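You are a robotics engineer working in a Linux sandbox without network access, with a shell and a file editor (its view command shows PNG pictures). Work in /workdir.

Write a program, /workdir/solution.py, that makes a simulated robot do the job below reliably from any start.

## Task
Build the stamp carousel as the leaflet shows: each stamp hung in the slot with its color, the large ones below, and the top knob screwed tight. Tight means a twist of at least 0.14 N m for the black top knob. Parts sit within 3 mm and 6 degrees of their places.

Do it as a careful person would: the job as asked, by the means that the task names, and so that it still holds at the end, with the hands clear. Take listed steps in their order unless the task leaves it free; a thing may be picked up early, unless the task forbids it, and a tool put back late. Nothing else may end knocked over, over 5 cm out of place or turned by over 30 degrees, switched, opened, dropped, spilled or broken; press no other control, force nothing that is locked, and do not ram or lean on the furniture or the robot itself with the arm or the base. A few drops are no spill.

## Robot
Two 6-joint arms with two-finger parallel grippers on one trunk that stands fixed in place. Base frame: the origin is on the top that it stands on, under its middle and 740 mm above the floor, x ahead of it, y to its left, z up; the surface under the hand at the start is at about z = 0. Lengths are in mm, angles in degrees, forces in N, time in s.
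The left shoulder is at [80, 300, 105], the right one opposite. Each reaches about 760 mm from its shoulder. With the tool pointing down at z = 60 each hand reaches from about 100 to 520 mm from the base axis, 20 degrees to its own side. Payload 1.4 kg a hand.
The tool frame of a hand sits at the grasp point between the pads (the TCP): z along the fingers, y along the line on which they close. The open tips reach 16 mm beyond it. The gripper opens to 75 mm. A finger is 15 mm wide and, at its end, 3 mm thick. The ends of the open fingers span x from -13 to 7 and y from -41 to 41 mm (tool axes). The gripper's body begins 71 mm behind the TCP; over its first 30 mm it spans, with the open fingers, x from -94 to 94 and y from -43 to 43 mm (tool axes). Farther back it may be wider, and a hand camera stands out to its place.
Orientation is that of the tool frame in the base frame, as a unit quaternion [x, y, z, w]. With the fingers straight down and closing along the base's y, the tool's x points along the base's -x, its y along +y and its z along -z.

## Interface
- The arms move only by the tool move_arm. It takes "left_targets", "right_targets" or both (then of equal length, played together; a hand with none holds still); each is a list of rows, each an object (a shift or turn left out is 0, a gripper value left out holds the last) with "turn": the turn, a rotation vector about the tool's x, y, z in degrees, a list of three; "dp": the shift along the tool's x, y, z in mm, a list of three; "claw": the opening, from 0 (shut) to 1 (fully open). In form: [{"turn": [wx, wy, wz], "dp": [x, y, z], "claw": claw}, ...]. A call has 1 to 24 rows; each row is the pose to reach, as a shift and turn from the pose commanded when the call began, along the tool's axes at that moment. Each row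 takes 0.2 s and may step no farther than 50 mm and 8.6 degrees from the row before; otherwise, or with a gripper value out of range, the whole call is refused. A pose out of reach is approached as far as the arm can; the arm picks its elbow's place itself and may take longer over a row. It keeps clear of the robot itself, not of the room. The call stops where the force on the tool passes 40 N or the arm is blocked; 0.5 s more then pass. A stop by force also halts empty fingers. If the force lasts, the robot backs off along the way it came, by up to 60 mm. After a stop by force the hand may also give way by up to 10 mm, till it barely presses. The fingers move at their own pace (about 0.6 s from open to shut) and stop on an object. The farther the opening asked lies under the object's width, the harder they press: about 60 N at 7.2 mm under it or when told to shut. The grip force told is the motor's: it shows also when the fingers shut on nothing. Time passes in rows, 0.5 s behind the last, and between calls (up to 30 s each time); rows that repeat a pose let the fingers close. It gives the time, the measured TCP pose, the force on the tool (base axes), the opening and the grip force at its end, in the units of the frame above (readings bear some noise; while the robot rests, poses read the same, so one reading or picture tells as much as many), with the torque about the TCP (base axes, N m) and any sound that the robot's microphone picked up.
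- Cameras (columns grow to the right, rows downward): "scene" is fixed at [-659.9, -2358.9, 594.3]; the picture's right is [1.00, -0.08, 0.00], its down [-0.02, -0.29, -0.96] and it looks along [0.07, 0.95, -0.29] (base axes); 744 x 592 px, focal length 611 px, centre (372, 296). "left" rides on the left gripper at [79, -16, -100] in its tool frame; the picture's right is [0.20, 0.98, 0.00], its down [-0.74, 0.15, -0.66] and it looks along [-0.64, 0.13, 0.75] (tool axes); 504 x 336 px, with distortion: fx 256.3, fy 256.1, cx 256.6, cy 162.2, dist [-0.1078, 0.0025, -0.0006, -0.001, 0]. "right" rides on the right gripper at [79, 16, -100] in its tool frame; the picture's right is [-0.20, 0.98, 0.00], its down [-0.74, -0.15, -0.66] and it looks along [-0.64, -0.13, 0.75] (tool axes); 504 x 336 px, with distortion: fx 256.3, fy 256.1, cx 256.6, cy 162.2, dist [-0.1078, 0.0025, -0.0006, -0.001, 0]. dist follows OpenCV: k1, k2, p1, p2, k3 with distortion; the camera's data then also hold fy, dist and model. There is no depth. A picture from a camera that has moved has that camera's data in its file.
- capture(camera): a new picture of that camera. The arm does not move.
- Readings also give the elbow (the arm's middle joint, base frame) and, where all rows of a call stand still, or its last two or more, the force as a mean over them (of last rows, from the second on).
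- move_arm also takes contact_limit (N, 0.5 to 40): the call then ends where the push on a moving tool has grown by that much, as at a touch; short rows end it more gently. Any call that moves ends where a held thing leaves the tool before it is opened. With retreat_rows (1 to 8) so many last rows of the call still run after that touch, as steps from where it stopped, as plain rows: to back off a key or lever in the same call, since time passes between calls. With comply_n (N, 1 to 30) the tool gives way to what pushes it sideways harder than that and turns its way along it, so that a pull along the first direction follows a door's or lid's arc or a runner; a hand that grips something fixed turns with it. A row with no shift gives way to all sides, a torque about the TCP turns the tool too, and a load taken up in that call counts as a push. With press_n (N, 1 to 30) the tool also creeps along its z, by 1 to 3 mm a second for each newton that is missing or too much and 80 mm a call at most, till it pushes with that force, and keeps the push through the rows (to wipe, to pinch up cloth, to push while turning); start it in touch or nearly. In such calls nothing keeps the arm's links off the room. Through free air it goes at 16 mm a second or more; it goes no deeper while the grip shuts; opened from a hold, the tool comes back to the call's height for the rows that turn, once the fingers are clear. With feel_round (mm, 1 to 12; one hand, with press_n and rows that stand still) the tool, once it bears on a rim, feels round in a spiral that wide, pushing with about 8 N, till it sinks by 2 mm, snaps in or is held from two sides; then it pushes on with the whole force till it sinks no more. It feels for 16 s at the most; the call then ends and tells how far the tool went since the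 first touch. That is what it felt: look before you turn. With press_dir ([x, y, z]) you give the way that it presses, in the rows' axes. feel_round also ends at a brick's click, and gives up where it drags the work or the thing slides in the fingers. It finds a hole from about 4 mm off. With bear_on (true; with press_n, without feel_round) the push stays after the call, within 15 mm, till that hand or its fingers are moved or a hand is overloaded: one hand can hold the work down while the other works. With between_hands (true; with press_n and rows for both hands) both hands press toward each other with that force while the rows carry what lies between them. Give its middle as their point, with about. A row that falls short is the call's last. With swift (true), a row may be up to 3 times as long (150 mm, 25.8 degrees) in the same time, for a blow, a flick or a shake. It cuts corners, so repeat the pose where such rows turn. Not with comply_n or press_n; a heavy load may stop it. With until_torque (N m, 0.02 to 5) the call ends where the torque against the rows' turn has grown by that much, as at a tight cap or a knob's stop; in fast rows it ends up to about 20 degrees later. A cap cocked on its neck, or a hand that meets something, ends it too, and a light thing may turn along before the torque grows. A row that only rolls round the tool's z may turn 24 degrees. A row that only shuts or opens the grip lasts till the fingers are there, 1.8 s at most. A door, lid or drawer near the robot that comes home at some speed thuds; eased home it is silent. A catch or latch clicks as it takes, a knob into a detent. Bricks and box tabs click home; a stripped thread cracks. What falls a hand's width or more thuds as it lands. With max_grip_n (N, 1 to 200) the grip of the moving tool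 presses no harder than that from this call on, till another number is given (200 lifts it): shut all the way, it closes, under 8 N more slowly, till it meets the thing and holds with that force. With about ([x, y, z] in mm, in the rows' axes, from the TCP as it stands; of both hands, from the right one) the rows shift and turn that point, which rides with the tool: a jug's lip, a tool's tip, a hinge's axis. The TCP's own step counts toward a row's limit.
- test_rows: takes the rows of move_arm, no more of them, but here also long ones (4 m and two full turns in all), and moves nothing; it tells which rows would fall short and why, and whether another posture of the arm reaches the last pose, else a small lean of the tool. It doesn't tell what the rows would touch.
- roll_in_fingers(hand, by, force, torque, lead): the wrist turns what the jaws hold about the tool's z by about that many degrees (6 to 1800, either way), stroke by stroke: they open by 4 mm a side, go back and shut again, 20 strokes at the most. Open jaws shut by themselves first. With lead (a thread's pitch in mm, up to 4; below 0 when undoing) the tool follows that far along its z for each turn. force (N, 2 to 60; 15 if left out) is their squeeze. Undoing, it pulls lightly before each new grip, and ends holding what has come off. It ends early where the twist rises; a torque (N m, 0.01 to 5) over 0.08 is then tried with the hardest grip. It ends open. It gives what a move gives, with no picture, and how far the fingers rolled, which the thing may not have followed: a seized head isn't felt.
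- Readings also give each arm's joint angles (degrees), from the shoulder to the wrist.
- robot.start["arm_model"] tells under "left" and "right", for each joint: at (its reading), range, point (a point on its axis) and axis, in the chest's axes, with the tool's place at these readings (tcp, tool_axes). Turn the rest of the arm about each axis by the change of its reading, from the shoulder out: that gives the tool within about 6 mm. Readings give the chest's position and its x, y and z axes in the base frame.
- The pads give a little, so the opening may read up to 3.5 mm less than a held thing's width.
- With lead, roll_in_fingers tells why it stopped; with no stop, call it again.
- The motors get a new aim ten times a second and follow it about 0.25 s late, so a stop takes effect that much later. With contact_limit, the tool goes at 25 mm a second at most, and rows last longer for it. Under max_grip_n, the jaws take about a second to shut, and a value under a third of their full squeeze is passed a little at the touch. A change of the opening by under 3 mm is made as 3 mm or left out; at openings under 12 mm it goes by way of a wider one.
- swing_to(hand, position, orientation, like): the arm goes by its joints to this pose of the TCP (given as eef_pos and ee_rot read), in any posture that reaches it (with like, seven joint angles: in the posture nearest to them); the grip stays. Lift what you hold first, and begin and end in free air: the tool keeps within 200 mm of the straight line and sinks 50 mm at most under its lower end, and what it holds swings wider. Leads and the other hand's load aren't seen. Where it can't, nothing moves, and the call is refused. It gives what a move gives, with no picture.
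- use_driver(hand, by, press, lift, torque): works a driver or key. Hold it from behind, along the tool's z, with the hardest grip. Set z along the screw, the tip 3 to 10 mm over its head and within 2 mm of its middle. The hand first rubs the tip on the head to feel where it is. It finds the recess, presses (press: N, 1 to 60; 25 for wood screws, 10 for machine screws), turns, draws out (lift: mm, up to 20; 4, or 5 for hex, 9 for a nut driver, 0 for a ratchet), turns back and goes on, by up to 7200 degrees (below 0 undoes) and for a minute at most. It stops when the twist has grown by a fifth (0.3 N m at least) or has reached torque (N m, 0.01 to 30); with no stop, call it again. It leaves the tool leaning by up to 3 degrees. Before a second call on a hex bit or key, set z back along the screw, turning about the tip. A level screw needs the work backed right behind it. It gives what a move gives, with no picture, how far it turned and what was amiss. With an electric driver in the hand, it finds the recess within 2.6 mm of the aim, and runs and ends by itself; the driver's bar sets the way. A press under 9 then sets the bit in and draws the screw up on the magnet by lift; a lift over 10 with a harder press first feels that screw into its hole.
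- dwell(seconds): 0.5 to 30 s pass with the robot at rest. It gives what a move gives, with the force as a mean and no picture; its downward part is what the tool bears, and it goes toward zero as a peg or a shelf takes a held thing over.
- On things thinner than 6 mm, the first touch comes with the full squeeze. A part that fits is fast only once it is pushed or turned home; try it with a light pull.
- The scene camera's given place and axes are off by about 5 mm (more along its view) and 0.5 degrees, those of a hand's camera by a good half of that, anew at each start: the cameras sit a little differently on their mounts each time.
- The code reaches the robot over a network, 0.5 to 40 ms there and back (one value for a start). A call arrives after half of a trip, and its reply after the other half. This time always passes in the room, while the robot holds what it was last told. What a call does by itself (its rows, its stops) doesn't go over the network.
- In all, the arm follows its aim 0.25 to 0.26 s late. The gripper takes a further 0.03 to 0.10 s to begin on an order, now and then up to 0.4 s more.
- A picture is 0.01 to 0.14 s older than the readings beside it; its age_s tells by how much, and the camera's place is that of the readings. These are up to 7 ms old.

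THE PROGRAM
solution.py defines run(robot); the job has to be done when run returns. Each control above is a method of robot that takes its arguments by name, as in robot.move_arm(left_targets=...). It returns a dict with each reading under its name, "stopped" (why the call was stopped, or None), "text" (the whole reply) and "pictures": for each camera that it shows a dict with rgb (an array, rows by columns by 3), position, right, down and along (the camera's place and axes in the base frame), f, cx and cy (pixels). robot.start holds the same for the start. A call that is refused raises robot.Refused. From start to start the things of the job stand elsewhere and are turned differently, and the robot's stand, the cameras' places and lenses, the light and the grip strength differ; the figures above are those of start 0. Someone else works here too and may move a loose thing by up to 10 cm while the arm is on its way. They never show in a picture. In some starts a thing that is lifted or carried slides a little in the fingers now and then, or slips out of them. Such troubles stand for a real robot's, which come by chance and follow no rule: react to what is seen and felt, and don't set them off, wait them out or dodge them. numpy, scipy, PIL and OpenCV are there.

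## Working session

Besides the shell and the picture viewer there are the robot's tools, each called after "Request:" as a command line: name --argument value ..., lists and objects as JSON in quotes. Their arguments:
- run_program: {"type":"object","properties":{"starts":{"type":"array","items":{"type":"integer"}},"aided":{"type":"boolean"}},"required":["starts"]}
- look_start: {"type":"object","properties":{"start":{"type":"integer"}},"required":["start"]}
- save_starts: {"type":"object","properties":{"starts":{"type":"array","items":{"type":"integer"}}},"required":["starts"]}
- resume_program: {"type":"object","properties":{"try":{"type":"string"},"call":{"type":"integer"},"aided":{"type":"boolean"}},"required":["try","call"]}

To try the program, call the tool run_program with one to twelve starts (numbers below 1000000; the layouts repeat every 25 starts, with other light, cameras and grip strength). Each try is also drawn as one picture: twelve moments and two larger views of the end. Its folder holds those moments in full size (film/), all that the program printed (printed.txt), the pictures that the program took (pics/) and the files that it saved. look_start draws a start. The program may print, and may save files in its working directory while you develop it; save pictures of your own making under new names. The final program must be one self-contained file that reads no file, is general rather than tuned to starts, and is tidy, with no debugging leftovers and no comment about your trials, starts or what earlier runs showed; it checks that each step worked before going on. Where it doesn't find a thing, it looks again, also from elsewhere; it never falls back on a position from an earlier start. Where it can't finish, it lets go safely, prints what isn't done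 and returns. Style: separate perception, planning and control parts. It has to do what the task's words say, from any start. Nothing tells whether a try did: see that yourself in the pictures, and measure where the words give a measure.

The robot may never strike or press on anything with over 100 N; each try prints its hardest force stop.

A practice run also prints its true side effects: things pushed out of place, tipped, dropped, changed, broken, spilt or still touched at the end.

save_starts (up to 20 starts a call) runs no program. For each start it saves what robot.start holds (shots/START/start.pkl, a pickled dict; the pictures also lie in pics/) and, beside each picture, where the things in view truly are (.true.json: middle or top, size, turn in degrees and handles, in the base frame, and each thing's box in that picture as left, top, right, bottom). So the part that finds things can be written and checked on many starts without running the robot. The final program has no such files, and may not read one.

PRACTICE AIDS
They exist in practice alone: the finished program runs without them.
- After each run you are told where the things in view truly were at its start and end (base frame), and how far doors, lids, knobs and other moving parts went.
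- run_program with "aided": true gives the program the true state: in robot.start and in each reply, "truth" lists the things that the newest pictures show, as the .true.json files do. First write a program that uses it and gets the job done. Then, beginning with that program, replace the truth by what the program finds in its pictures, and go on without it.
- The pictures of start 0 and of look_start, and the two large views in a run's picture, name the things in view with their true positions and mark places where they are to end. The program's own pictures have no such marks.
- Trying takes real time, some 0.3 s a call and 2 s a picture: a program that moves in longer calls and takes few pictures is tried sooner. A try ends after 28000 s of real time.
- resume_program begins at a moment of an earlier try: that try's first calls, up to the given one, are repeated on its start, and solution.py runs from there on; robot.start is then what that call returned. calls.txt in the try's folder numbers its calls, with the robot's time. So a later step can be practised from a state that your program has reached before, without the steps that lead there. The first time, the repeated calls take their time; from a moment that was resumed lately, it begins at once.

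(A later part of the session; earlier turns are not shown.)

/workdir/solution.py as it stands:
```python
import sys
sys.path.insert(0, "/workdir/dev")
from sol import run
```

Request:
run_program --starts '[250,251,252,255,256,257,259,260]' --aided true

```text
start 250: the program ran to its end; ended at 2561 s after 1241 calls; force stops 0; side effects: none; picture: runs/047_start250/film.png
truly, at the start (base frame, mm): long wooden sleeve middle [277.0, -287.0, 33.0], turned -9.0 degrees; large stamp wheel middle [438.0, 73.0, 15.0], turned -72.0 degrees; large red stamp middle [288.0, -59.0, 32.0], turned 160.0 degrees; large blue stamp middle [84.0, 126.0, 32.0], turned -72.0 degrees; large purple stamp middle [283.0, 103.0, 32.0], turned -103.0 degrees; large green stamp middle [375.0, 272.0, 32.0], turned -136.0 degrees; large pink stamp middle [245.0, 157.0, 32.0], turned -7.0 degrees; large teal stamp middle [219.0, -104.0, 32.0], turned 171.0 degrees; large orange stamp middle [161.0, 132.0, 32.0], turned -164.0 degrees; short wooden sleeve middle [456.0, -121.0, 23.0], turned 109.0 degrees; small stamp wheel middle [419.0, -390.0, 15.0], turned 91.0 degrees; small black stamp middle [218.0, -483.0, 29.0], turned -131.0 degrees; small orange stamp middle [378.0, -497.0, 29.0], turned -32.0 degrees; small red stamp middle [228.0, -353.0, 29.0], turned -9.0 degrees; small blue stamp middle [469.0, -272.0, 29.0], turned 21.0 degrees; small yellow stamp middle [181.0, -372.0, 29.0], turned 177.0 degrees
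truly, at the end (base frame, mm): long wooden sleeve middle [330.0, -159.0, 51.0], turned 22.0 degrees; large stamp wheel middle [330.0, -159.0, 98.0], turned 129.0 degrees; large red stamp middle [287.0, -104.0, 75.0], turned -142.0 degrees; large blue stamp middle [261.0, -152.0, 75.0], turned -96.0 degrees; large yellow stamp middle [276.0, -202.0, 75.0], turned -51.0 degrees; large purple stamp middle [323.0, -228.0, 75.0], turned -6.0 degrees; large green stamp middle [374.0, -213.0, 75.0], turned 40.0 degrees; large pink stamp middle [400.0, -166.0, 75.0], turned 85.0 degrees; large teal stamp middle [192.0, -11.0, 11.0], turned 24.0 degrees; large orange stamp middle [339.0, -90.0, 75.0], turned 172.0 degrees; short wooden sleeve middle [329.0, -159.0, 136.0], turned -77.0 degrees; small stamp wheel middle [329.0, -159.0, 173.0], turned 74.0 degrees; small black stamp middle [342.0, -109.0, 153.0], turned 167.0 degrees; small orange stamp middle [292.0, -122.0, 153.0], turned -136.0 degrees; small green stamp middle [279.0, -171.0, 153.0], turned -76.0 degrees; small red stamp middle [315.0, -208.0, 153.0], turned -18.0 degrees
Trying again: dropped.
Trying again: dropped.
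Trying again: dropped.
Trying again: dropped.
Trying again: the large teal stamp was not found.
Trying again: the large teal stamp was not found.
Trying again: the short sleeve is not where it was.
Trying again: dropped.
Trying again: the small orange stamp faces another way.
Trying again: the small orange stamp faces another way.
Trying again: dropped.
Not done: large teal stamp not fitted.
VERDICT !brass collar [ 5. -1.  0.] ?black top knob !large teal stamp 165/132.4/te0 0/-0.6/gr2 0/0.3/or1 0/-0.6/bl1 3/-0.3/bl0 1/-0.3/gr4 -1/-0.2/re0 0/-0.1/bl4 -2/-1.0/re3 -2/-0.4/ye5 0/-0.6/pu3 1/0.3/pi5 -2/-0.4/or7 0/-1.0/ye2
calls 1241 pics 286 clock 2561 real 1699 cpu 291

start 251: the program ran to its end; ended at 2182 s after 1045 calls; force stops 0; side effects: none; picture: runs/047_start251/film.png
truly, at the start (base frame, mm): long wooden sleeve middle [399.0, 21.0, 33.0], turned 35.0 degrees; large stamp wheel middle [395.0, 345.0, 15.0], turned -85.0 degrees; large blue stamp middle [361.0, 571.0, 32.0], turned -74.0 degrees; large yellow stamp middle [280.0, -64.0, 32.0], turned 68.0 degrees; large purple stamp middle [234.0, 300.0, 32.0], turned -46.0 degrees; large pink stamp middle [375.0, 504.0, 32.0], turned 77.0 degrees; large teal stamp middle [216.0, -74.0, 32.0], turned 139.0 degrees; large orange stamp middle [131.0, 175.0, 32.0], turned -74.0 degrees; short wooden sleeve middle [491.0, 216.0, 23.0], turned 70.0 degrees; small stamp wheel middle [402.0, -100.0, 15.0], turned -17.0 degrees; small black stamp middle [68.0, 127.0, 29.0], turned -157.0 degrees; small orange stamp middle [106.0, -112.0, 29.0], turned -84.0 degrees; small green stamp middle [241.0, 98.0, 29.0], turned 117.0 degrees; small red stamp middle [244.0, -3.0, 29.0], turned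 -15.0 degrees; small blue stamp middle [288.0, 36.0, 29.0], turned -68.0 degrees; small yellow stamp middle [473.0, 34.0, 29.0], turned 111.0 degrees
truly, at the end (base frame, mm): large stamp wheel middle [336.0, 140.0, 98.0], turned -46.0 degrees; large purple stamp middle [337.0, 210.0, 75.0], turned -180.0 degrees; large green stamp middle [287.0, 189.0, 75.0], turned -134.0 degrees; large pink stamp middle [267.0, 140.0, 75.0], turned -89.0 degrees; large teal stamp middle [286.0, 91.0, 75.0], turned -44.0 degrees; large orange stamp middle [335.0, 70.0, 75.0], turned -1.0 degrees; short wooden sleeve middle [335.0, 140.0, 136.0], turned -56.0 degrees; small stamp wheel middle [335.0, 140.0, 173.0], turned 93.0 degrees; small black stamp middle [12.0, 166.0, 9.0], turned -138.0 degrees; small orange stamp middle [289.0, 163.0, 153.0], turned -117.0 degrees; small green stamp middle [280.0, 189.0, 12.0], turned 154.0 degrees; black top knob middle [80.0, 31.0, 15.0], turned -20.0 degrees; yellow tab card middle [297.0, -382.0, 14.0], turned 0.0 degrees; green tab card middle [297.0, -296.0, 14.0], turned 0.0 degrees; card rest middle [290.0, -382.0, 7.0], turned -90.0 degrees; blue tab card middle [297.0, -468.0, 14.0], turned 0.0 degrees
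Trying again: dropped.
Trying again: no hand can do the next step.
Trying again: dropped.
Trying again: dropped.
Trying again: dropped.
Trying again: the fingers did not get round the short sleeve.
Trying again: the short sleeve is not where it was.
Trying again: the fingers did not get round the short sleeve.
Trying again: the fingers did not get round the short sleeve.
Trying again: the fingers did not get round the short sleeve.
Trying again: the fingers did not get round the short sleeve.
Trying again: dropped.
Trying again: dropped.
Trying again: no hand can do the next step.
Trying again: no hand can do the next step.
Trying again: no hand can do the next step.
Trying again: the knob was not found.
Trying again: the knob was not found.
Stopping: the knob could not be fitted.
Not done: knob not fitted, small black stamp not fitted, small green stamp not fitted, knob not tight.
VERDICT !brass collar [-194. -160. -188.] !black top knob [-256.  -109.  -196.5] 2/-0.7/gr4 -3/-0.9/re3 0/-1.4/ye2 2/0.0/te6 !small black stamp -21/272.0/bl1 !small green stamp -89/21.7/gr1 2/-1.0/pi5 -1/-1.5/ye5 0/0.0/or7 0/-0.6/or1 0/0.0/bl1 -1/-0.1/bl4 0/-0.7/re0 1/0.0/pu3
calls 1045 pics 252 clock 2182 real 1303 cpu 267

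start 252: the program ran to its end; ended at 1495 s after 814 calls; force stops 0; side effects: none; picture: runs/047_start252/film.png
truly, at the start (base frame, mm): long wooden sleeve middle [476.0, -91.0, 33.0], turned -72.0 degrees; large stamp wheel middle [418.0, 87.0, 15.0], turned -61.0 degrees; large red stamp middle [202.0, 120.0, 32.0], turned -40.0 degrees; large blue stamp middle [287.0, 244.0, 32.0], turned -133.0 degrees; large yellow stamp middle [193.0, 195.0, 32.0], turned 139.0 degrees; large purple stamp middle [360.0, 257.0, 32.0], turned 30.0 degrees; large teal stamp middle [175.0, -56.0, 32.0], turned -137.0 degrees; large orange stamp middle [248.0, -6.0, 32.0], turned -179.0 degrees; short wooden sleeve middle [306.0, -420.0, 23.0], turned 98.0 degrees; small stamp wheel middle [450.0, -395.0, 15.0], turned -70.0 degrees; small black stamp middle [303.0, -279.0, 29.0], turned 1.0 degrees; small orange stamp middle [217.0, -438.0, 29.0], turned -146.0 degrees; small green stamp middle [379.0, -275.0, 29.0], turned -148.0 degrees; small red stamp middle [432.0, -105.0, 29.0], turned 9.0 degrees; small blue stamp middle [258.0, -523.0, 29.0], turned 25.0 degrees; small yellow stamp middle [428.0, -243.0, 29.0], turned -115.0 degrees
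truly, at the end (base frame, mm): long wooden sleeve middle [335.0, -161.0, 51.0], turned -19.0 degrees; large stamp wheel middle [335.0, -160.0, 98.0], turned 33.0 degrees; large red stamp middle [392.0, -122.0, 75.0], turned 123.0 degrees; large blue stamp middle [349.0, -93.0, 75.0], turned 169.0 degrees; large yellow stamp middle [297.0, -103.0, 75.0], turned -146.0 degrees; large purple stamp middle [266.0, -147.0, 75.0], turned -101.0 degrees; large green stamp middle [277.0, -199.0, 75.0], turned -57.0 degrees; large pink stamp middle [321.0, -228.0, 75.0], turned -11.0 degrees; large teal stamp middle [373.0, -218.0, 75.0], turned 34.0 degrees; large orange stamp middle [403.0, -175.0, 75.0], turned 78.0 degrees; short wooden sleeve middle [295.0, -367.0, 10.0], turned 112.0 degrees; small stamp wheel middle [322.0, 85.0, 15.0], turned 10.0 degrees; small black stamp middle [303.0, -279.0, 29.0], turned 1.0 degrees; small orange stamp middle [217.0, -438.0, 29.0], turned -146.0 degrees; small green stamp middle [379.0, -275.0, 29.0], turned -148.0 degrees; small red stamp middle [260.0, -314.0, 11.0], turned 149.0 degrees
Trying again: dropped.
Trying again: dropped.
Trying again: row 1 (row 1: the arm can't take that pose from this posture; short by 0.0 mm and 3.0 degrees).
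Trying again: dropped.
Trying again: the short sleeve is not where it was.
Trying again: the short sleeve is not where it was.
Trying again: the short sleeve is not where it was.
Trying again: the fingers did not get round the short sleeve.
Trying again: the short sleeve is not where it was.
Trying again: the short sleeve is not where it was.
Trying again: the short sleeve is not where it was.
Trying again: no hand can do the next step.
Trying again: no hand can do the next step.
Stopping: the short sleeve could not be fitted.
Not done: small wheel not fitted, knob not fitted, short sleeve not fitted, small red stamp not fitted, small black stamp not fitted, small green stamp not fitted, collar not fitted, small yellow stamp not fitted, small orange stamp not fitted, small blue stamp not fitted, knob not tight.
VERDICT !short wooden sleeve [ -40.  -207.  -125.5] !small stamp wheel [ -13.  245. -158.] ?brass collar ?black top knob !small red stamp 169/351.8/re4 !small black stamp 21/312.5/bl4 1/-0.7/te6 0/-0.1/gr4 !small green stamp -128/312.5/gr4 1/0.2/pu3 1/-0.6/pi5 !small yellow stamp 45/101.6/ye3 !small orange stamp -126/481.4/or4 0/-1.5/re0 1/-1.6/bl1 !small blue stamp 65/127.1/bl5 0/-0.4/or7 1/-1.5/ye2
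calls 814 pics 194 clock 1495 real 932 cpu 191

start 255: the program ran to its end; ended at 1370 s after 676 calls; force stops 0; side effects: none; picture: runs/047_start255/film.png
truly, at the start (base frame, mm): large stamp wheel middle [433.0, 225.0, 15.0], turned -92.0 degrees; large red stamp middle [183.0, 35.0, 32.0], turned -171.0 degrees; large yellow stamp middle [353.0, 85.0, 32.0], turned -11.0 degrees; large purple stamp middle [257.0, 192.0, 32.0], turned -160.0 degrees; large green stamp middle [249.0, 273.0, 32.0], turned -137.0 degrees; large pink stamp middle [142.0, 271.0, 32.0], turned 175.0 degrees; large teal stamp middle [118.0, 137.0, 32.0], turned -50.0 degrees; large orange stamp middle [255.0, 103.0, 32.0], turned 157.0 degrees; short wooden sleeve middle [238.0, -109.0, 23.0], turned -112.0 degrees; small stamp wheel middle [419.0, -278.0, 15.0], turned -95.0 degrees; small black stamp middle [332.0, -133.0, 29.0], turned -37.0 degrees; small orange stamp middle [271.0, -167.0, 29.0], turned 105.0 degrees; small red stamp middle [85.0, -140.0, 29.0], turned 107.0 degrees; small blue stamp middle [453.0, 31.0, 29.0], turned -171.0 degrees; small yellow stamp middle [98.0, -38.0, 29.0], turned -73.0 degrees; brass collar middle [473.0, -118.0, 4.0], turned 1.0 degrees
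truly, at the end (base frame, mm): large stamp wheel middle [335.0, -10.0, 98.0], turned -158.0 degrees; large red stamp middle [270.0, -37.0, 75.0], turned -68.0 degrees; large blue stamp middle [308.0, -74.0, 75.0], turned -47.0 degrees; large yellow stamp middle [361.0, -76.0, 75.0], turned 20.0 degrees; large purple stamp middle [398.0, -38.0, 75.0], turned 67.0 degrees; large green stamp middle [399.0, 15.0, 75.0], turned 112.0 degrees; large pink stamp middle [362.0, 53.0, 75.0], turned 157.0 degrees; large teal stamp middle [308.0, 54.0, 75.0], turned -157.0 degrees; large orange stamp middle [271.0, 17.0, 75.0], turned -113.0 degrees; short wooden sleeve middle [244.0, -79.0, 10.0], turned 154.0 degrees; small stamp wheel middle [419.0, -278.0, 15.0], turned -95.0 degrees; small black stamp middle [265.0, -130.0, 9.0], turned -131.0 degrees; small orange stamp middle [212.0, 163.0, 29.0], turned 149.0 degrees; small green stamp middle [47.0, -173.0, 9.0], turned 61.0 degrees; small red stamp middle [84.0, -140.0, 29.0], turned 107.0 degrees; small blue stamp middle [453.0, 31.0, 29.0], turned -171.0 degrees
Trying again: dropped.
Trying again: the large teal stamp was not found.
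Trying again: dropped.
Trying again: the hand would come too near the robot's body.
Trying again: the hand would come too near the robot's body.
Trying again: dropped.
Trying again: dropped.
Trying again: dropped.
Trying again: no hand can do the next step.
Trying again: no hand can do the next step.
Stopping: the short sleeve could not be fitted.
Not done: small wheel not fitted, knob not fitted, collar not fitted, small green stamp not fitted, small blue stamp not fitted, small orange stamp not fitted, short sleeve not fitted, small black stamp not fitted, small red stamp not fitted, small yellow stamp not fitted, knob not tight.
VERDICT !short wooden sleeve [ -91.   -69.  -125.5] !small stamp wheel [  84. -268. -158.] !brass collar [ 138. -108. -188.] !black top knob [-117.  -360.  -196.5] !small green stamp -174/334.5/gr4 !large blue stamp -24/-0.5/bl1 !small blue stamp 14/258.9/bl3 !small orange stamp -86/435.2/or4 -2/0.9/ye2 !small black stamp -6/161.6/bl4 0/0.4/re0 0/-1.1/pu3 1/-0.5/te6 0/-1.3/gr4 0/-0.5/or7 0/-1.5/pi5 !small red stamp -128/310.3/re4 !small yellow stamp 52/348.8/ye4
calls 676 pics 167 clock 1370 real 897 cpu 182

start 256: the program ran to its end; ended at 2465 s after 1253 calls; force stops 0; side effects: none; picture: runs/047_start256/film.png
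truly, at the start (base frame, mm): long wooden sleeve middle [389.0, -147.0, 33.0], turned -24.0 degrees; large stamp wheel middle [454.0, 260.0, 15.0], turned -80.0 degrees; large red stamp middle [286.0, 144.0, 32.0], turned 24.0 degrees; large blue stamp middle [277.0, 347.0, 32.0], turned 88.0 degrees; large yellow stamp middle [214.0, 419.0, 32.0], turned -128.0 degrees; large purple stamp middle [188.0, 199.0, 32.0], turned 134.0 degrees; large green stamp middle [417.0, 412.0, 32.0], turned 13.0 degrees; large pink stamp middle [180.0, 258.0, 32.0], turned 84.0 degrees; large orange stamp middle [215.0, 81.0, 32.0], turned -63.0 degrees; short wooden sleeve middle [460.0, 92.0, 23.0], turned 71.0 degrees; small stamp wheel middle [454.0, -294.0, 15.0], turned -5.0 degrees; small black stamp middle [226.0, -165.0, 29.0], turned 141.0 degrees; small orange stamp middle [486.0, -47.0, 29.0], turned -144.0 degrees; small green stamp middle [140.0, -298.0, 29.0], turned -172.0 degrees; small red stamp middle [279.0, -108.0, 29.0], turned 112.0 degrees; small yellow stamp middle [340.0, -104.0, 29.0], turned -54.0 degrees
truly, at the end (base frame, mm): large stamp wheel middle [334.0, -10.0, 98.0], turned 154.0 degrees; large red stamp middle [272.0, 21.0, 75.0], turned -115.0 degrees; large blue stamp middle [268.0, -33.0, 75.0], turned -71.0 degrees; large yellow stamp middle [303.0, -73.0, 75.0], turned -26.0 degrees; large purple stamp middle [356.0, -75.0, 75.0], turned 19.0 degrees; large green stamp middle [398.0, -39.0, 75.0], turned 64.0 degrees; large teal stamp middle [365.0, 52.0, 75.0], turned -25.0 degrees; large orange stamp middle [311.0, 55.0, 75.0], turned -161.0 degrees; small stamp wheel middle [335.0, -11.0, 173.0], turned 115.0 degrees; small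 black stamp middle [314.0, 37.0, 153.0], turned -156.0 degrees; small orange stamp middle [283.0, -5.0, 153.0], turned -95.0 degrees; small green stamp middle [306.0, -53.0, 153.0], turned -34.0 degrees; small red stamp middle [357.0, -56.0, 153.0], turned 25.0 degrees; black top knob middle [402.0, -285.0, 15.0], turned -101.0 degrees; green tab card middle [297.0, -446.0, 14.0], turned 0.0 degrees; yellow tab card middle [297.0, -532.0, 14.0], turned 0.0 degrees
Trying again: dropped.
Trying again: the large green stamp faces another way.
Trying again: the large green stamp faces another way.
Trying again: dropped.
Trying again: dropped.
Trying again: dropped.
Trying again: row 18 (row 18: the arm can't take that pose from this posture; short by 17.0 mm and 3.0 degrees).
Trying again: the hand would come too near the robot's body.
Trying again: the hand would come too near the robot's body.
Trying again: row 18 (row 18: joint 4 at its end (1 is at the shoulder); short by 13.0 mm and 3.0 degrees).
Trying again: dropped.
Trying again: the hand would come too near the robot's body.
Trying again: the hand would come too near the robot's body.
Trying again: the wheel is not to be seen.
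Trying again: the wheel is not to be seen.
Trying again: the wheel is not to be seen.
Trying again: the wheel is not to be seen.
Trying again: dropped.
Trying again: the knob is not where it was.
Trying again: the knob is not where it was.
Trying again: the knob is not where it was.
Trying again: the knob is not where it was.
Trying again: the knob is not where it was.
Trying again: the knob is not where it was.
Trying again: the knob is not where it was.
Trying again: the knob is not where it was.
Trying again: the knob is not where it was.
Trying again: the knob was not found.
Stopping: the knob could not be fitted.
Not done: knob not fitted, knob not tight.
VERDICT ?brass collar !black top knob [  68.  -275.  -196.5] 0/-1.9/re3 1/-1.0/gr2 -1/0.4/bl0 1/-0.7/re0 0/-1.4/pu3 0/0.3/or1 0/-0.1/bl1 0/-0.9/bl4 0/0.2/ye2 0/0.3/gr4 1/-0.4/pi5 !large teal stamp -179/-0.7/te6 -1/-0.1/ye5 0/-1.1/or7
calls 1253 pics 298 clock 2465 real 1424 cpu 301

start 257: the program ran to its end; ended at 2491 s after 1286 calls; force stops 0; side effects: none; picture: runs/047_start257/film.png
truly, at the start (base frame, mm): long wooden sleeve middle [513.0, 421.0, 33.0], turned 117.0 degrees; large stamp wheel middle [407.0, 865.0, 15.0], turned 88.0 degrees; large red stamp middle [365.0, 667.0, 32.0], turned -15.0 degrees; large blue stamp middle [156.0, 401.0, 32.0], turned 75.0 degrees; large yellow stamp middle [218.0, 611.0, 32.0], turned -89.0 degrees; large purple stamp middle [67.0, 616.0, 32.0], turned 124.0 degrees; large green stamp middle [72.0, 744.0, 32.0], turned -13.0 degrees; large pink stamp middle [285.0, 593.0, 32.0], turned -148.0 degrees; large teal stamp middle [365.0, 540.0, 32.0], turned -120.0 degrees; large orange stamp middle [215.0, 475.0, 32.0], turned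 100.0 degrees; short wooden sleeve middle [431.0, 680.0, 23.0], turned -49.0 degrees; small stamp wheel middle [328.0, 275.0, 15.0], turned -89.0 degrees; small orange stamp middle [359.0, 140.0, 29.0], turned -162.0 degrees; small green stamp middle [190.0, 319.0, 29.0], turned -11.0 degrees; small red stamp middle [510.0, 377.0, 29.0], turned 81.0 degrees; small blue stamp middle [111.0, 558.0, 29.0], turned 86.0 degrees
truly, at the end (base frame, mm): large stamp wheel middle [339.0, 448.0, 98.0], turned -180.0 degrees; large red stamp middle [269.0, 448.0, 75.0], turned -89.0 degrees; large blue stamp middle [290.0, 398.0, 75.0], turned -44.0 degrees; large yellow stamp middle [340.0, 378.0, 75.0], turned 0.0 degrees; large purple stamp middle [388.0, 399.0, 75.0], turned 45.0 degrees; large green stamp middle [408.0, 449.0, 75.0], turned 89.0 degrees; large teal stamp middle [285.0, 511.0, 11.0], turned -39.0 degrees; large orange stamp middle [290.0, 496.0, 75.0], turned -135.0 degrees; short wooden sleeve middle [339.0, 447.0, 136.0], turned -2.0 degrees; small stamp wheel middle [339.0, 448.0, 173.0], turned 153.0 degrees; small black stamp middle [294.0, 471.0, 153.0], turned -116.0 degrees; small orange stamp middle [296.0, 421.0, 153.0], turned -8.0 degrees; small red stamp middle [384.0, 423.0, 153.0], turned 62.0 degrees; small blue stamp middle [382.0, 475.0, 153.0], turned 124.0 degrees; small yellow stamp middle [336.0, 499.0, 153.0], turned -176.0 degrees; brass collar middle [320.0, 406.0, 166.0], turned -141.0 degrees
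 green stamp.
Trying again: the fingers did not get round the small green stamp.
Trying again: the fingers did not get round the small green stamp.
Trying again: the fingers did not get round the small green stamp.
Trying again: stopped in row 12 (left hand): the arm was blocked (forearm on something outside); the commanded pose is now the measured one.
Trying again: row 9 (row 9: the arm would meet the robot's body; short by 8.0 mm and 0.0 degrees).
Trying again: the fingers did not get round the small green stamp.
Trying again: the fingers did not get round the small green stamp.
Trying again: the fingers did not get round the small green stamp.
Trying again: the fingers did not get round the small green stamp.
Trying again: the small green stamp is not where it was.
Trying again: the fingers did not get round the small green stamp.
Trying again: the fingers did not get round the small green stamp.
Trying again: the fingers did not get round the small green stamp.
Trying again: the fingers did not get round the small green stamp.
Trying again: the fingers did not get round the small green stamp.
Trying again: the fingers did not get round the small green stamp.
Trying again: the fingers did not get round the small green stamp.
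Trying again: the fingers did not get round the small green stamp.
Trying again: stopped in row 14 (left hand): the arm was blocked (forearm on something outside); the commanded pose is now the measured one.
Trying again: stopped in row 14 (left hand): the arm was blocked (forearm on something outside); the commanded pose is now the measured one.
Trying again: stopped in row 13 (left hand): the arm was blocked (forearm on something outside); the commanded pose is now the measured one.
Trying again: stopped in row 14 (left hand): the arm was blocked (forearm on something outside); the commanded pose is now the measured one.
Trying again: stopped in row 14 (left hand): the arm was blocked (forearm on something outside); the commanded pose is now the measured one.
Trying again: the collar did not go on the post.
CRASH   File "/workdir/dev/sol.py", line 2713, in <lambda>     _wrap(Scene, 'measure_threaded', lambda *a: _fits.clear(), lambda r, s, v, p: _log('  threaded', r, _best(), p.place.offset[:3, 3]))                                                                                                                  ^^^^^^^^^^^^^^ AttributeError: 'Place' object has no attribute 'offset'
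calls 1286 pics 266 clock 2491 real 1591 cpu 261

start 259: the program ran to its end; ended at 1611 s after 731 calls; force stops 0; side effects: none; picture: runs/047_start259/film.png
truly, at the start (base frame, mm): long wooden sleeve middle [463.0, 63.0, 33.0], turned -177.0 degrees; large stamp wheel middle [411.0, 439.0, 15.0], turned -10.0 degrees; large red stamp middle [449.0, 238.0, 32.0], turned 23.0 degrees; large blue stamp middle [203.0, 539.0, 32.0], turned 123.0 degrees; large yellow stamp middle [248.0, -16.0, 32.0], turned -12.0 degrees; large purple stamp middle [79.0, 426.0, 32.0], turned -159.0 degrees; large green stamp middle [180.0, 175.0, 32.0], turned 136.0 degrees; large pink stamp middle [140.0, 378.0, 32.0], turned 160.0 degrees; large teal stamp middle [310.0, 275.0, 32.0], turned 110.0 degrees; large orange stamp middle [174.0, 270.0, 32.0], turned 80.0 degrees; short wooden sleeve middle [378.0, 50.0, 23.0], turned 96.0 degrees; small stamp wheel middle [429.0, -57.0, 15.0], turned 89.0 degrees; small black stamp middle [371.0, -194.0, 29.0], turned 82.0 degrees; small orange stamp middle [205.0, -220.0, 29.0], turned 44.0 degrees; small green stamp middle [52.0, -83.0, 29.0], turned 123.0 degrees; small red stamp middle [183.0, -84.0, 29.0], turned 157.0 degrees
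truly, at the end (base frame, mm): long wooden sleeve middle [335.0, 140.0, 51.0], turned -162.0 degrees; large stamp wheel middle [335.0, 140.0, 98.0], turned -121.0 degrees; large red stamp middle [520.0, 238.0, 19.0], turned -166.0 degrees; large blue stamp middle [352.0, 73.0, 75.0], turned 12.0 degrees; large yellow stamp middle [396.0, 104.0, 75.0], turned 56.0 degrees; large purple stamp middle [79.0, 426.0, 32.0], turned -159.0 degrees; large green stamp middle [371.0, 200.0, 75.0], turned 149.0 degrees; large pink stamp middle [140.0, 378.0, 32.0], turned 160.0 degrees; large teal stamp middle [276.0, 176.0, 75.0], turned -119.0 degrees; large orange stamp middle [174.0, 270.0, 32.0], turned 80.0 degrees; short wooden sleeve middle [440.0, 60.0, 10.0], turned -126.0 degrees; small stamp wheel middle [384.0, 655.0, 15.0], turned 180.0 degrees; small black stamp middle [371.0, -194.0, 29.0], turned 82.0 degrees; small orange stamp middle [205.0, -220.0, 29.0], turned 44.0 degrees; small green stamp middle [52.0, -83.0, 29.0], turned 123.0 degrees; small blue stamp middle [274.0, -143.0, 29.0], turned -118.0 degrees
large teal stamp.
Trying again: the fingers did not get round the large teal stamp.
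Trying again: the fingers did not get round the large teal stamp.
Trying again: the fingers did not get round the large teal stamp.
Trying again: the fingers did not get round the large teal stamp.
Trying again: the fingers did not get round the large teal stamp.
Trying again: the fingers did not get round the large teal stamp.
Trying again: the fingers did not get round the large teal stamp.
Trying again: the fingers did not get round the large teal stamp.
Trying again: the fingers did not get round the large teal stamp.
Trying again: the fingers did not get round the large teal stamp.
Trying again: the fingers did not get round the large teal stamp.
Trying again: the fingers did not get round the large teal stamp.
Trying again: the fingers did not get round the large teal stamp.
Trying again: no hand can look there.
Trying again: no hand can look there.
Trying again: no hand can look there.
Trying again: no hand can look there.
Trying again: no hand can look there.
Trying again: no hand can look there.
Trying again: the large red stamp was not found.
Trying again: no hand can look there.
Trying again: no hand can look there.
Trying again: no hand can look there.
Trying again: no hand can look there.
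Trying again: no hand can look there.
Trying again: no hand can look there.
Trying again: no hand can look there.
Trying again: no hand can look there.
Trying again: no hand can do the next step.
Stopping: the short sleeve could not be fitted.
Not done: small wheel not fitted, knob not fitted, collar not fitted, small black stamp not fitted, large orange stamp not fitted, large red stamp not fitted, short sleeve not fitted, small yellow stamp not fitted, large purple stamp not fitted, large pink stamp not fitted, small orange stamp not fitted, small blue stamp not fitted, small green stamp not fitted, small red stamp not fitted, knob not tight.
VERDICT !short wooden sleeve [ 105.   -80.  -125.5] !small stamp wheel [  49.  515. -158.] ?brass collar ?black top knob 2/-0.9/te6 !small black stamp 112/797.1/bl1 !large orange stamp -159/136.9/or6 !large red stamp 90/139.4/re3 0/-0.0/gr4 !small yellow stamp 160/186.0/ye1 -2/-0.9/bl1 !large purple stamp -38/313.8/pu6 !large pink stamp -79/237.7/pi6 !small orange stamp 74/841.1/or1 !small blue stamp -88/753.5/bl1 !small green stamp 153/757.2/gr1 !small red stamp -173/713.8/re1 -3/0.8/ye2
calls 731 pics 189 clock 1611 real 1134 cpu 332

start 260: the program ran to its end; ended at 1582 s after 732 calls; force stops 0; side effects: none; picture: runs/047_start260/film.png
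truly, at the start (base frame, mm): long wooden sleeve middle [427.0, 232.0, 33.0], turned 104.0 degrees; large stamp wheel middle [435.0, 431.0, 15.0], turned -94.0 degrees; large red stamp middle [306.0, 565.0, 32.0], turned 132.0 degrees; large blue stamp middle [296.0, 285.0, 32.0], turned -37.0 degrees; large yellow stamp middle [370.0, 244.0, 32.0], turned 126.0 degrees; large green stamp middle [216.0, 392.0, 32.0], turned -71.0 degrees; large pink stamp middle [274.0, 483.0, 32.0], turned 143.0 degrees; large teal stamp middle [299.0, 369.0, 32.0], turned -70.0 degrees; large orange stamp middle [59.0, 452.0, 32.0], turned 104.0 degrees; short wooden sleeve middle [465.0, 178.0, 23.0], turned -73.0 degrees; small stamp wheel middle [398.0, -55.0, 15.0], turned 131.0 degrees; small black stamp middle [149.0, -128.0, 29.0], turned 68.0 degrees; small orange stamp middle [175.0, 131.0, 29.0], turned -146.0 degrees; small green stamp middle [258.0, -202.0, 29.0], turned 176.0 degrees; small red stamp middle [225.0, 156.0, 29.0], turned -12.0 degrees; small blue stamp middle [227.0, 86.0, 29.0], turned -99.0 degrees
truly, at the end (base frame, mm): long wooden sleeve middle [335.0, 140.0, 51.0], turned 80.0 degrees; large stamp wheel middle [335.0, 140.0, 98.0], turned -62.0 degrees; large red stamp middle [368.0, 77.0, 75.0], turned 30.0 degrees; large blue stamp middle [402.0, 121.0, 75.0], turned 73.0 degrees; large yellow stamp middle [397.0, 172.0, 74.0], turned -62.0 degrees; large purple stamp middle [355.0, 207.0, 74.0], turned 164.0 degrees; large green stamp middle [303.0, 201.0, 75.0], turned -151.0 degrees; large pink stamp middle [269.0, 160.0, 75.0], turned -107.0 degrees; large teal stamp middle [421.0, 199.0, 11.0], turned -51.0 degrees; large orange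 stamp middle [11.0, 443.0, 11.0], turned 106.0 degrees; short wooden sleeve middle [486.0, 254.0, 10.0], turned -58.0 degrees; small stamp wheel middle [398.0, -55.0, 15.0], turned 131.0 degrees; small black stamp middle [149.0, -128.0, 29.0], turned 68.0 degrees; small orange stamp middle [175.0, 131.0, 29.0], turned -146.0 degrees; small green stamp middle [258.0, -202.0, 29.0], turned 176.0 degrees; small red stamp middle [225.0, 156.0, 29.0], turned -12.0 degrees
Trying again: dropped.
Trying again: dropped.
Trying again: dropped.
Trying again: no hand can do the next step.
Trying again: stopped in row 6 (left hand): the held thing left the tool; the commanded pose is now the measured one.
Trying again: stopped in row 6 (left hand): the held thing left the tool; the commanded pose is now the measured one.
Trying again: the hand would come too near the robot's body.
Trying again: the hand would come too near the robot's body.
Trying again: the large orange stamp is not where it was.
Trying again: the large orange stamp was not found.
Trying again: no hand can do the next step.
Trying again: the large orange stamp is not where it was.
Trying again: the hand would come too near the robot's body.
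Trying again: the hand would come too near the robot's body.
Trying again: the large orange stamp is not where it was.
Trying again: the large orange stamp was not found.
Trying again: no hand can do the next step.
Trying again: no hand can do the next step.
Stopping: the short sleeve could not be fitted.
Not done: small wheel not fitted, knob not fitted, short sleeve not fitted, collar not fitted, small black stamp not fitted, small yellow stamp not fitted, small red stamp not fitted, large teal stamp not fitted, large orange stamp not fitted, small green stamp not fitted, small blue stamp not fitted, small orange stamp not fitted, knob not tight.
VERDICT !short wooden sleeve [ 151.   114.  -125.5] !small stamp wheel [  63. -195. -158.] ?brass collar ?black top knob !small black stamp 147/207.5/bl1 2/1.1/re0 0/-0.4/bl1 1/-0.1/pu3 !small yellow stamp 139/199.3/ye1 !large yellow stamp -180/-0.2/ye2 !small red stamp 127/220.9/re0 !large teal stamp -169/34.3/te2 0/-1.0/pi5 1/-1.1/gr4 !large orange stamp -102/373.6/or4 !small green stamp -165/151.0/gr2 !small blue stamp 40/169.6/bl0 !small orange stamp -7/238.4/or0
calls 732 pics 188 clock 1582 real 1068 cpu 276
```

```bash
cd /workdir && ls && ls src dev && wc -l src/* && cat mk.sh && cat dev/DROP
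```

```text
dev
mk.sh
pics
runs
shots
solution.py
src
start0
dev:
DROP
V5.pkl
__pycache__
an7.py
an7b.py
an7c.py
b1.py
b2.py
b3.py
b4.py
b5.py
body.pkl
body.py
body2.pkl
body3.py
c1.py
c2.py
c3.py
c4.py
c5.py
c6.py
c7.py
c8.py
c9.py
cal6.pkl
cal6b.pkl
cam.py
drv.py
e3.py
e4.py
e5.py
ed.py
errfit.py
ex.py
f1.py
f2.py
fing.pkl
fing.py
fing2.py
g1.py
g2.py
g3.py
g4.py
gn.py
h1.py
h10.py
h11.py
h2.py
h3.py
h4.py
h5.py
h6.py
h7.py
h8.py
h9.py
k1.py
k2.py
kin.py
lib.py
meas.py
mont.py
n1.py
n2.py
p1.py
p2.py
p3.py
pv.py
q1.py
rec.py
s1.py
sol.py
t1.py
t10.py
t11.py
t12.py
t13.py
t14.py
t15.py
t16.py
t17.py
t18.py
t19.py
t2.py
t20.py
t21.py
t22.py
t23.py
t3.py
t4.py
t5.py
t6.py
t7.py
t8.py
t9.py
tail.py
taps.py
tr.sh
v1.py
wheelfit.py
x1.py
y1.py
y2.py
y3.py
z1.py
z2.py
z3.py
z4.py
z5.py

src:
a_geometry.py
b_arm.py
c_parts.py
d_view.py
e_map.py
f_find.py
f_scene.py
g_space.py
h_plan.py
k_control.py
l_skills.py
m_job.py
   115 src/a_geometry.py
   146 src/b_arm.py
   169 src/c_parts.py
   207 src/d_view.py
    87 src/e_map.py
   175 src/f_find.py
   322 src/f_scene.py
   195 src/g_space.py
   463 src/h_plan.py
   183 src/k_control.py
   389 src/l_skills.py
   199 src/m_job.py
  2650 total
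#!/bin/bash
# mk.sh final | dev [resume.pkl]
cd /workdir
if [ "$1" = final ]; then cat src/[a-y]_*.py > solution.py; exit; fi
cat src/[a-y]_*.py dev/tail.py > dev/sol.py
echo "RESUME = ${2:+'$2'}${2:+ or }None" >> dev/sol.py

printf 'import sys\nsys.path.insert(0, "/workdir/dev")\nfrom sol import run\n' > solution.py
large red,large teal,small green,small black,short sleeve,knob
```

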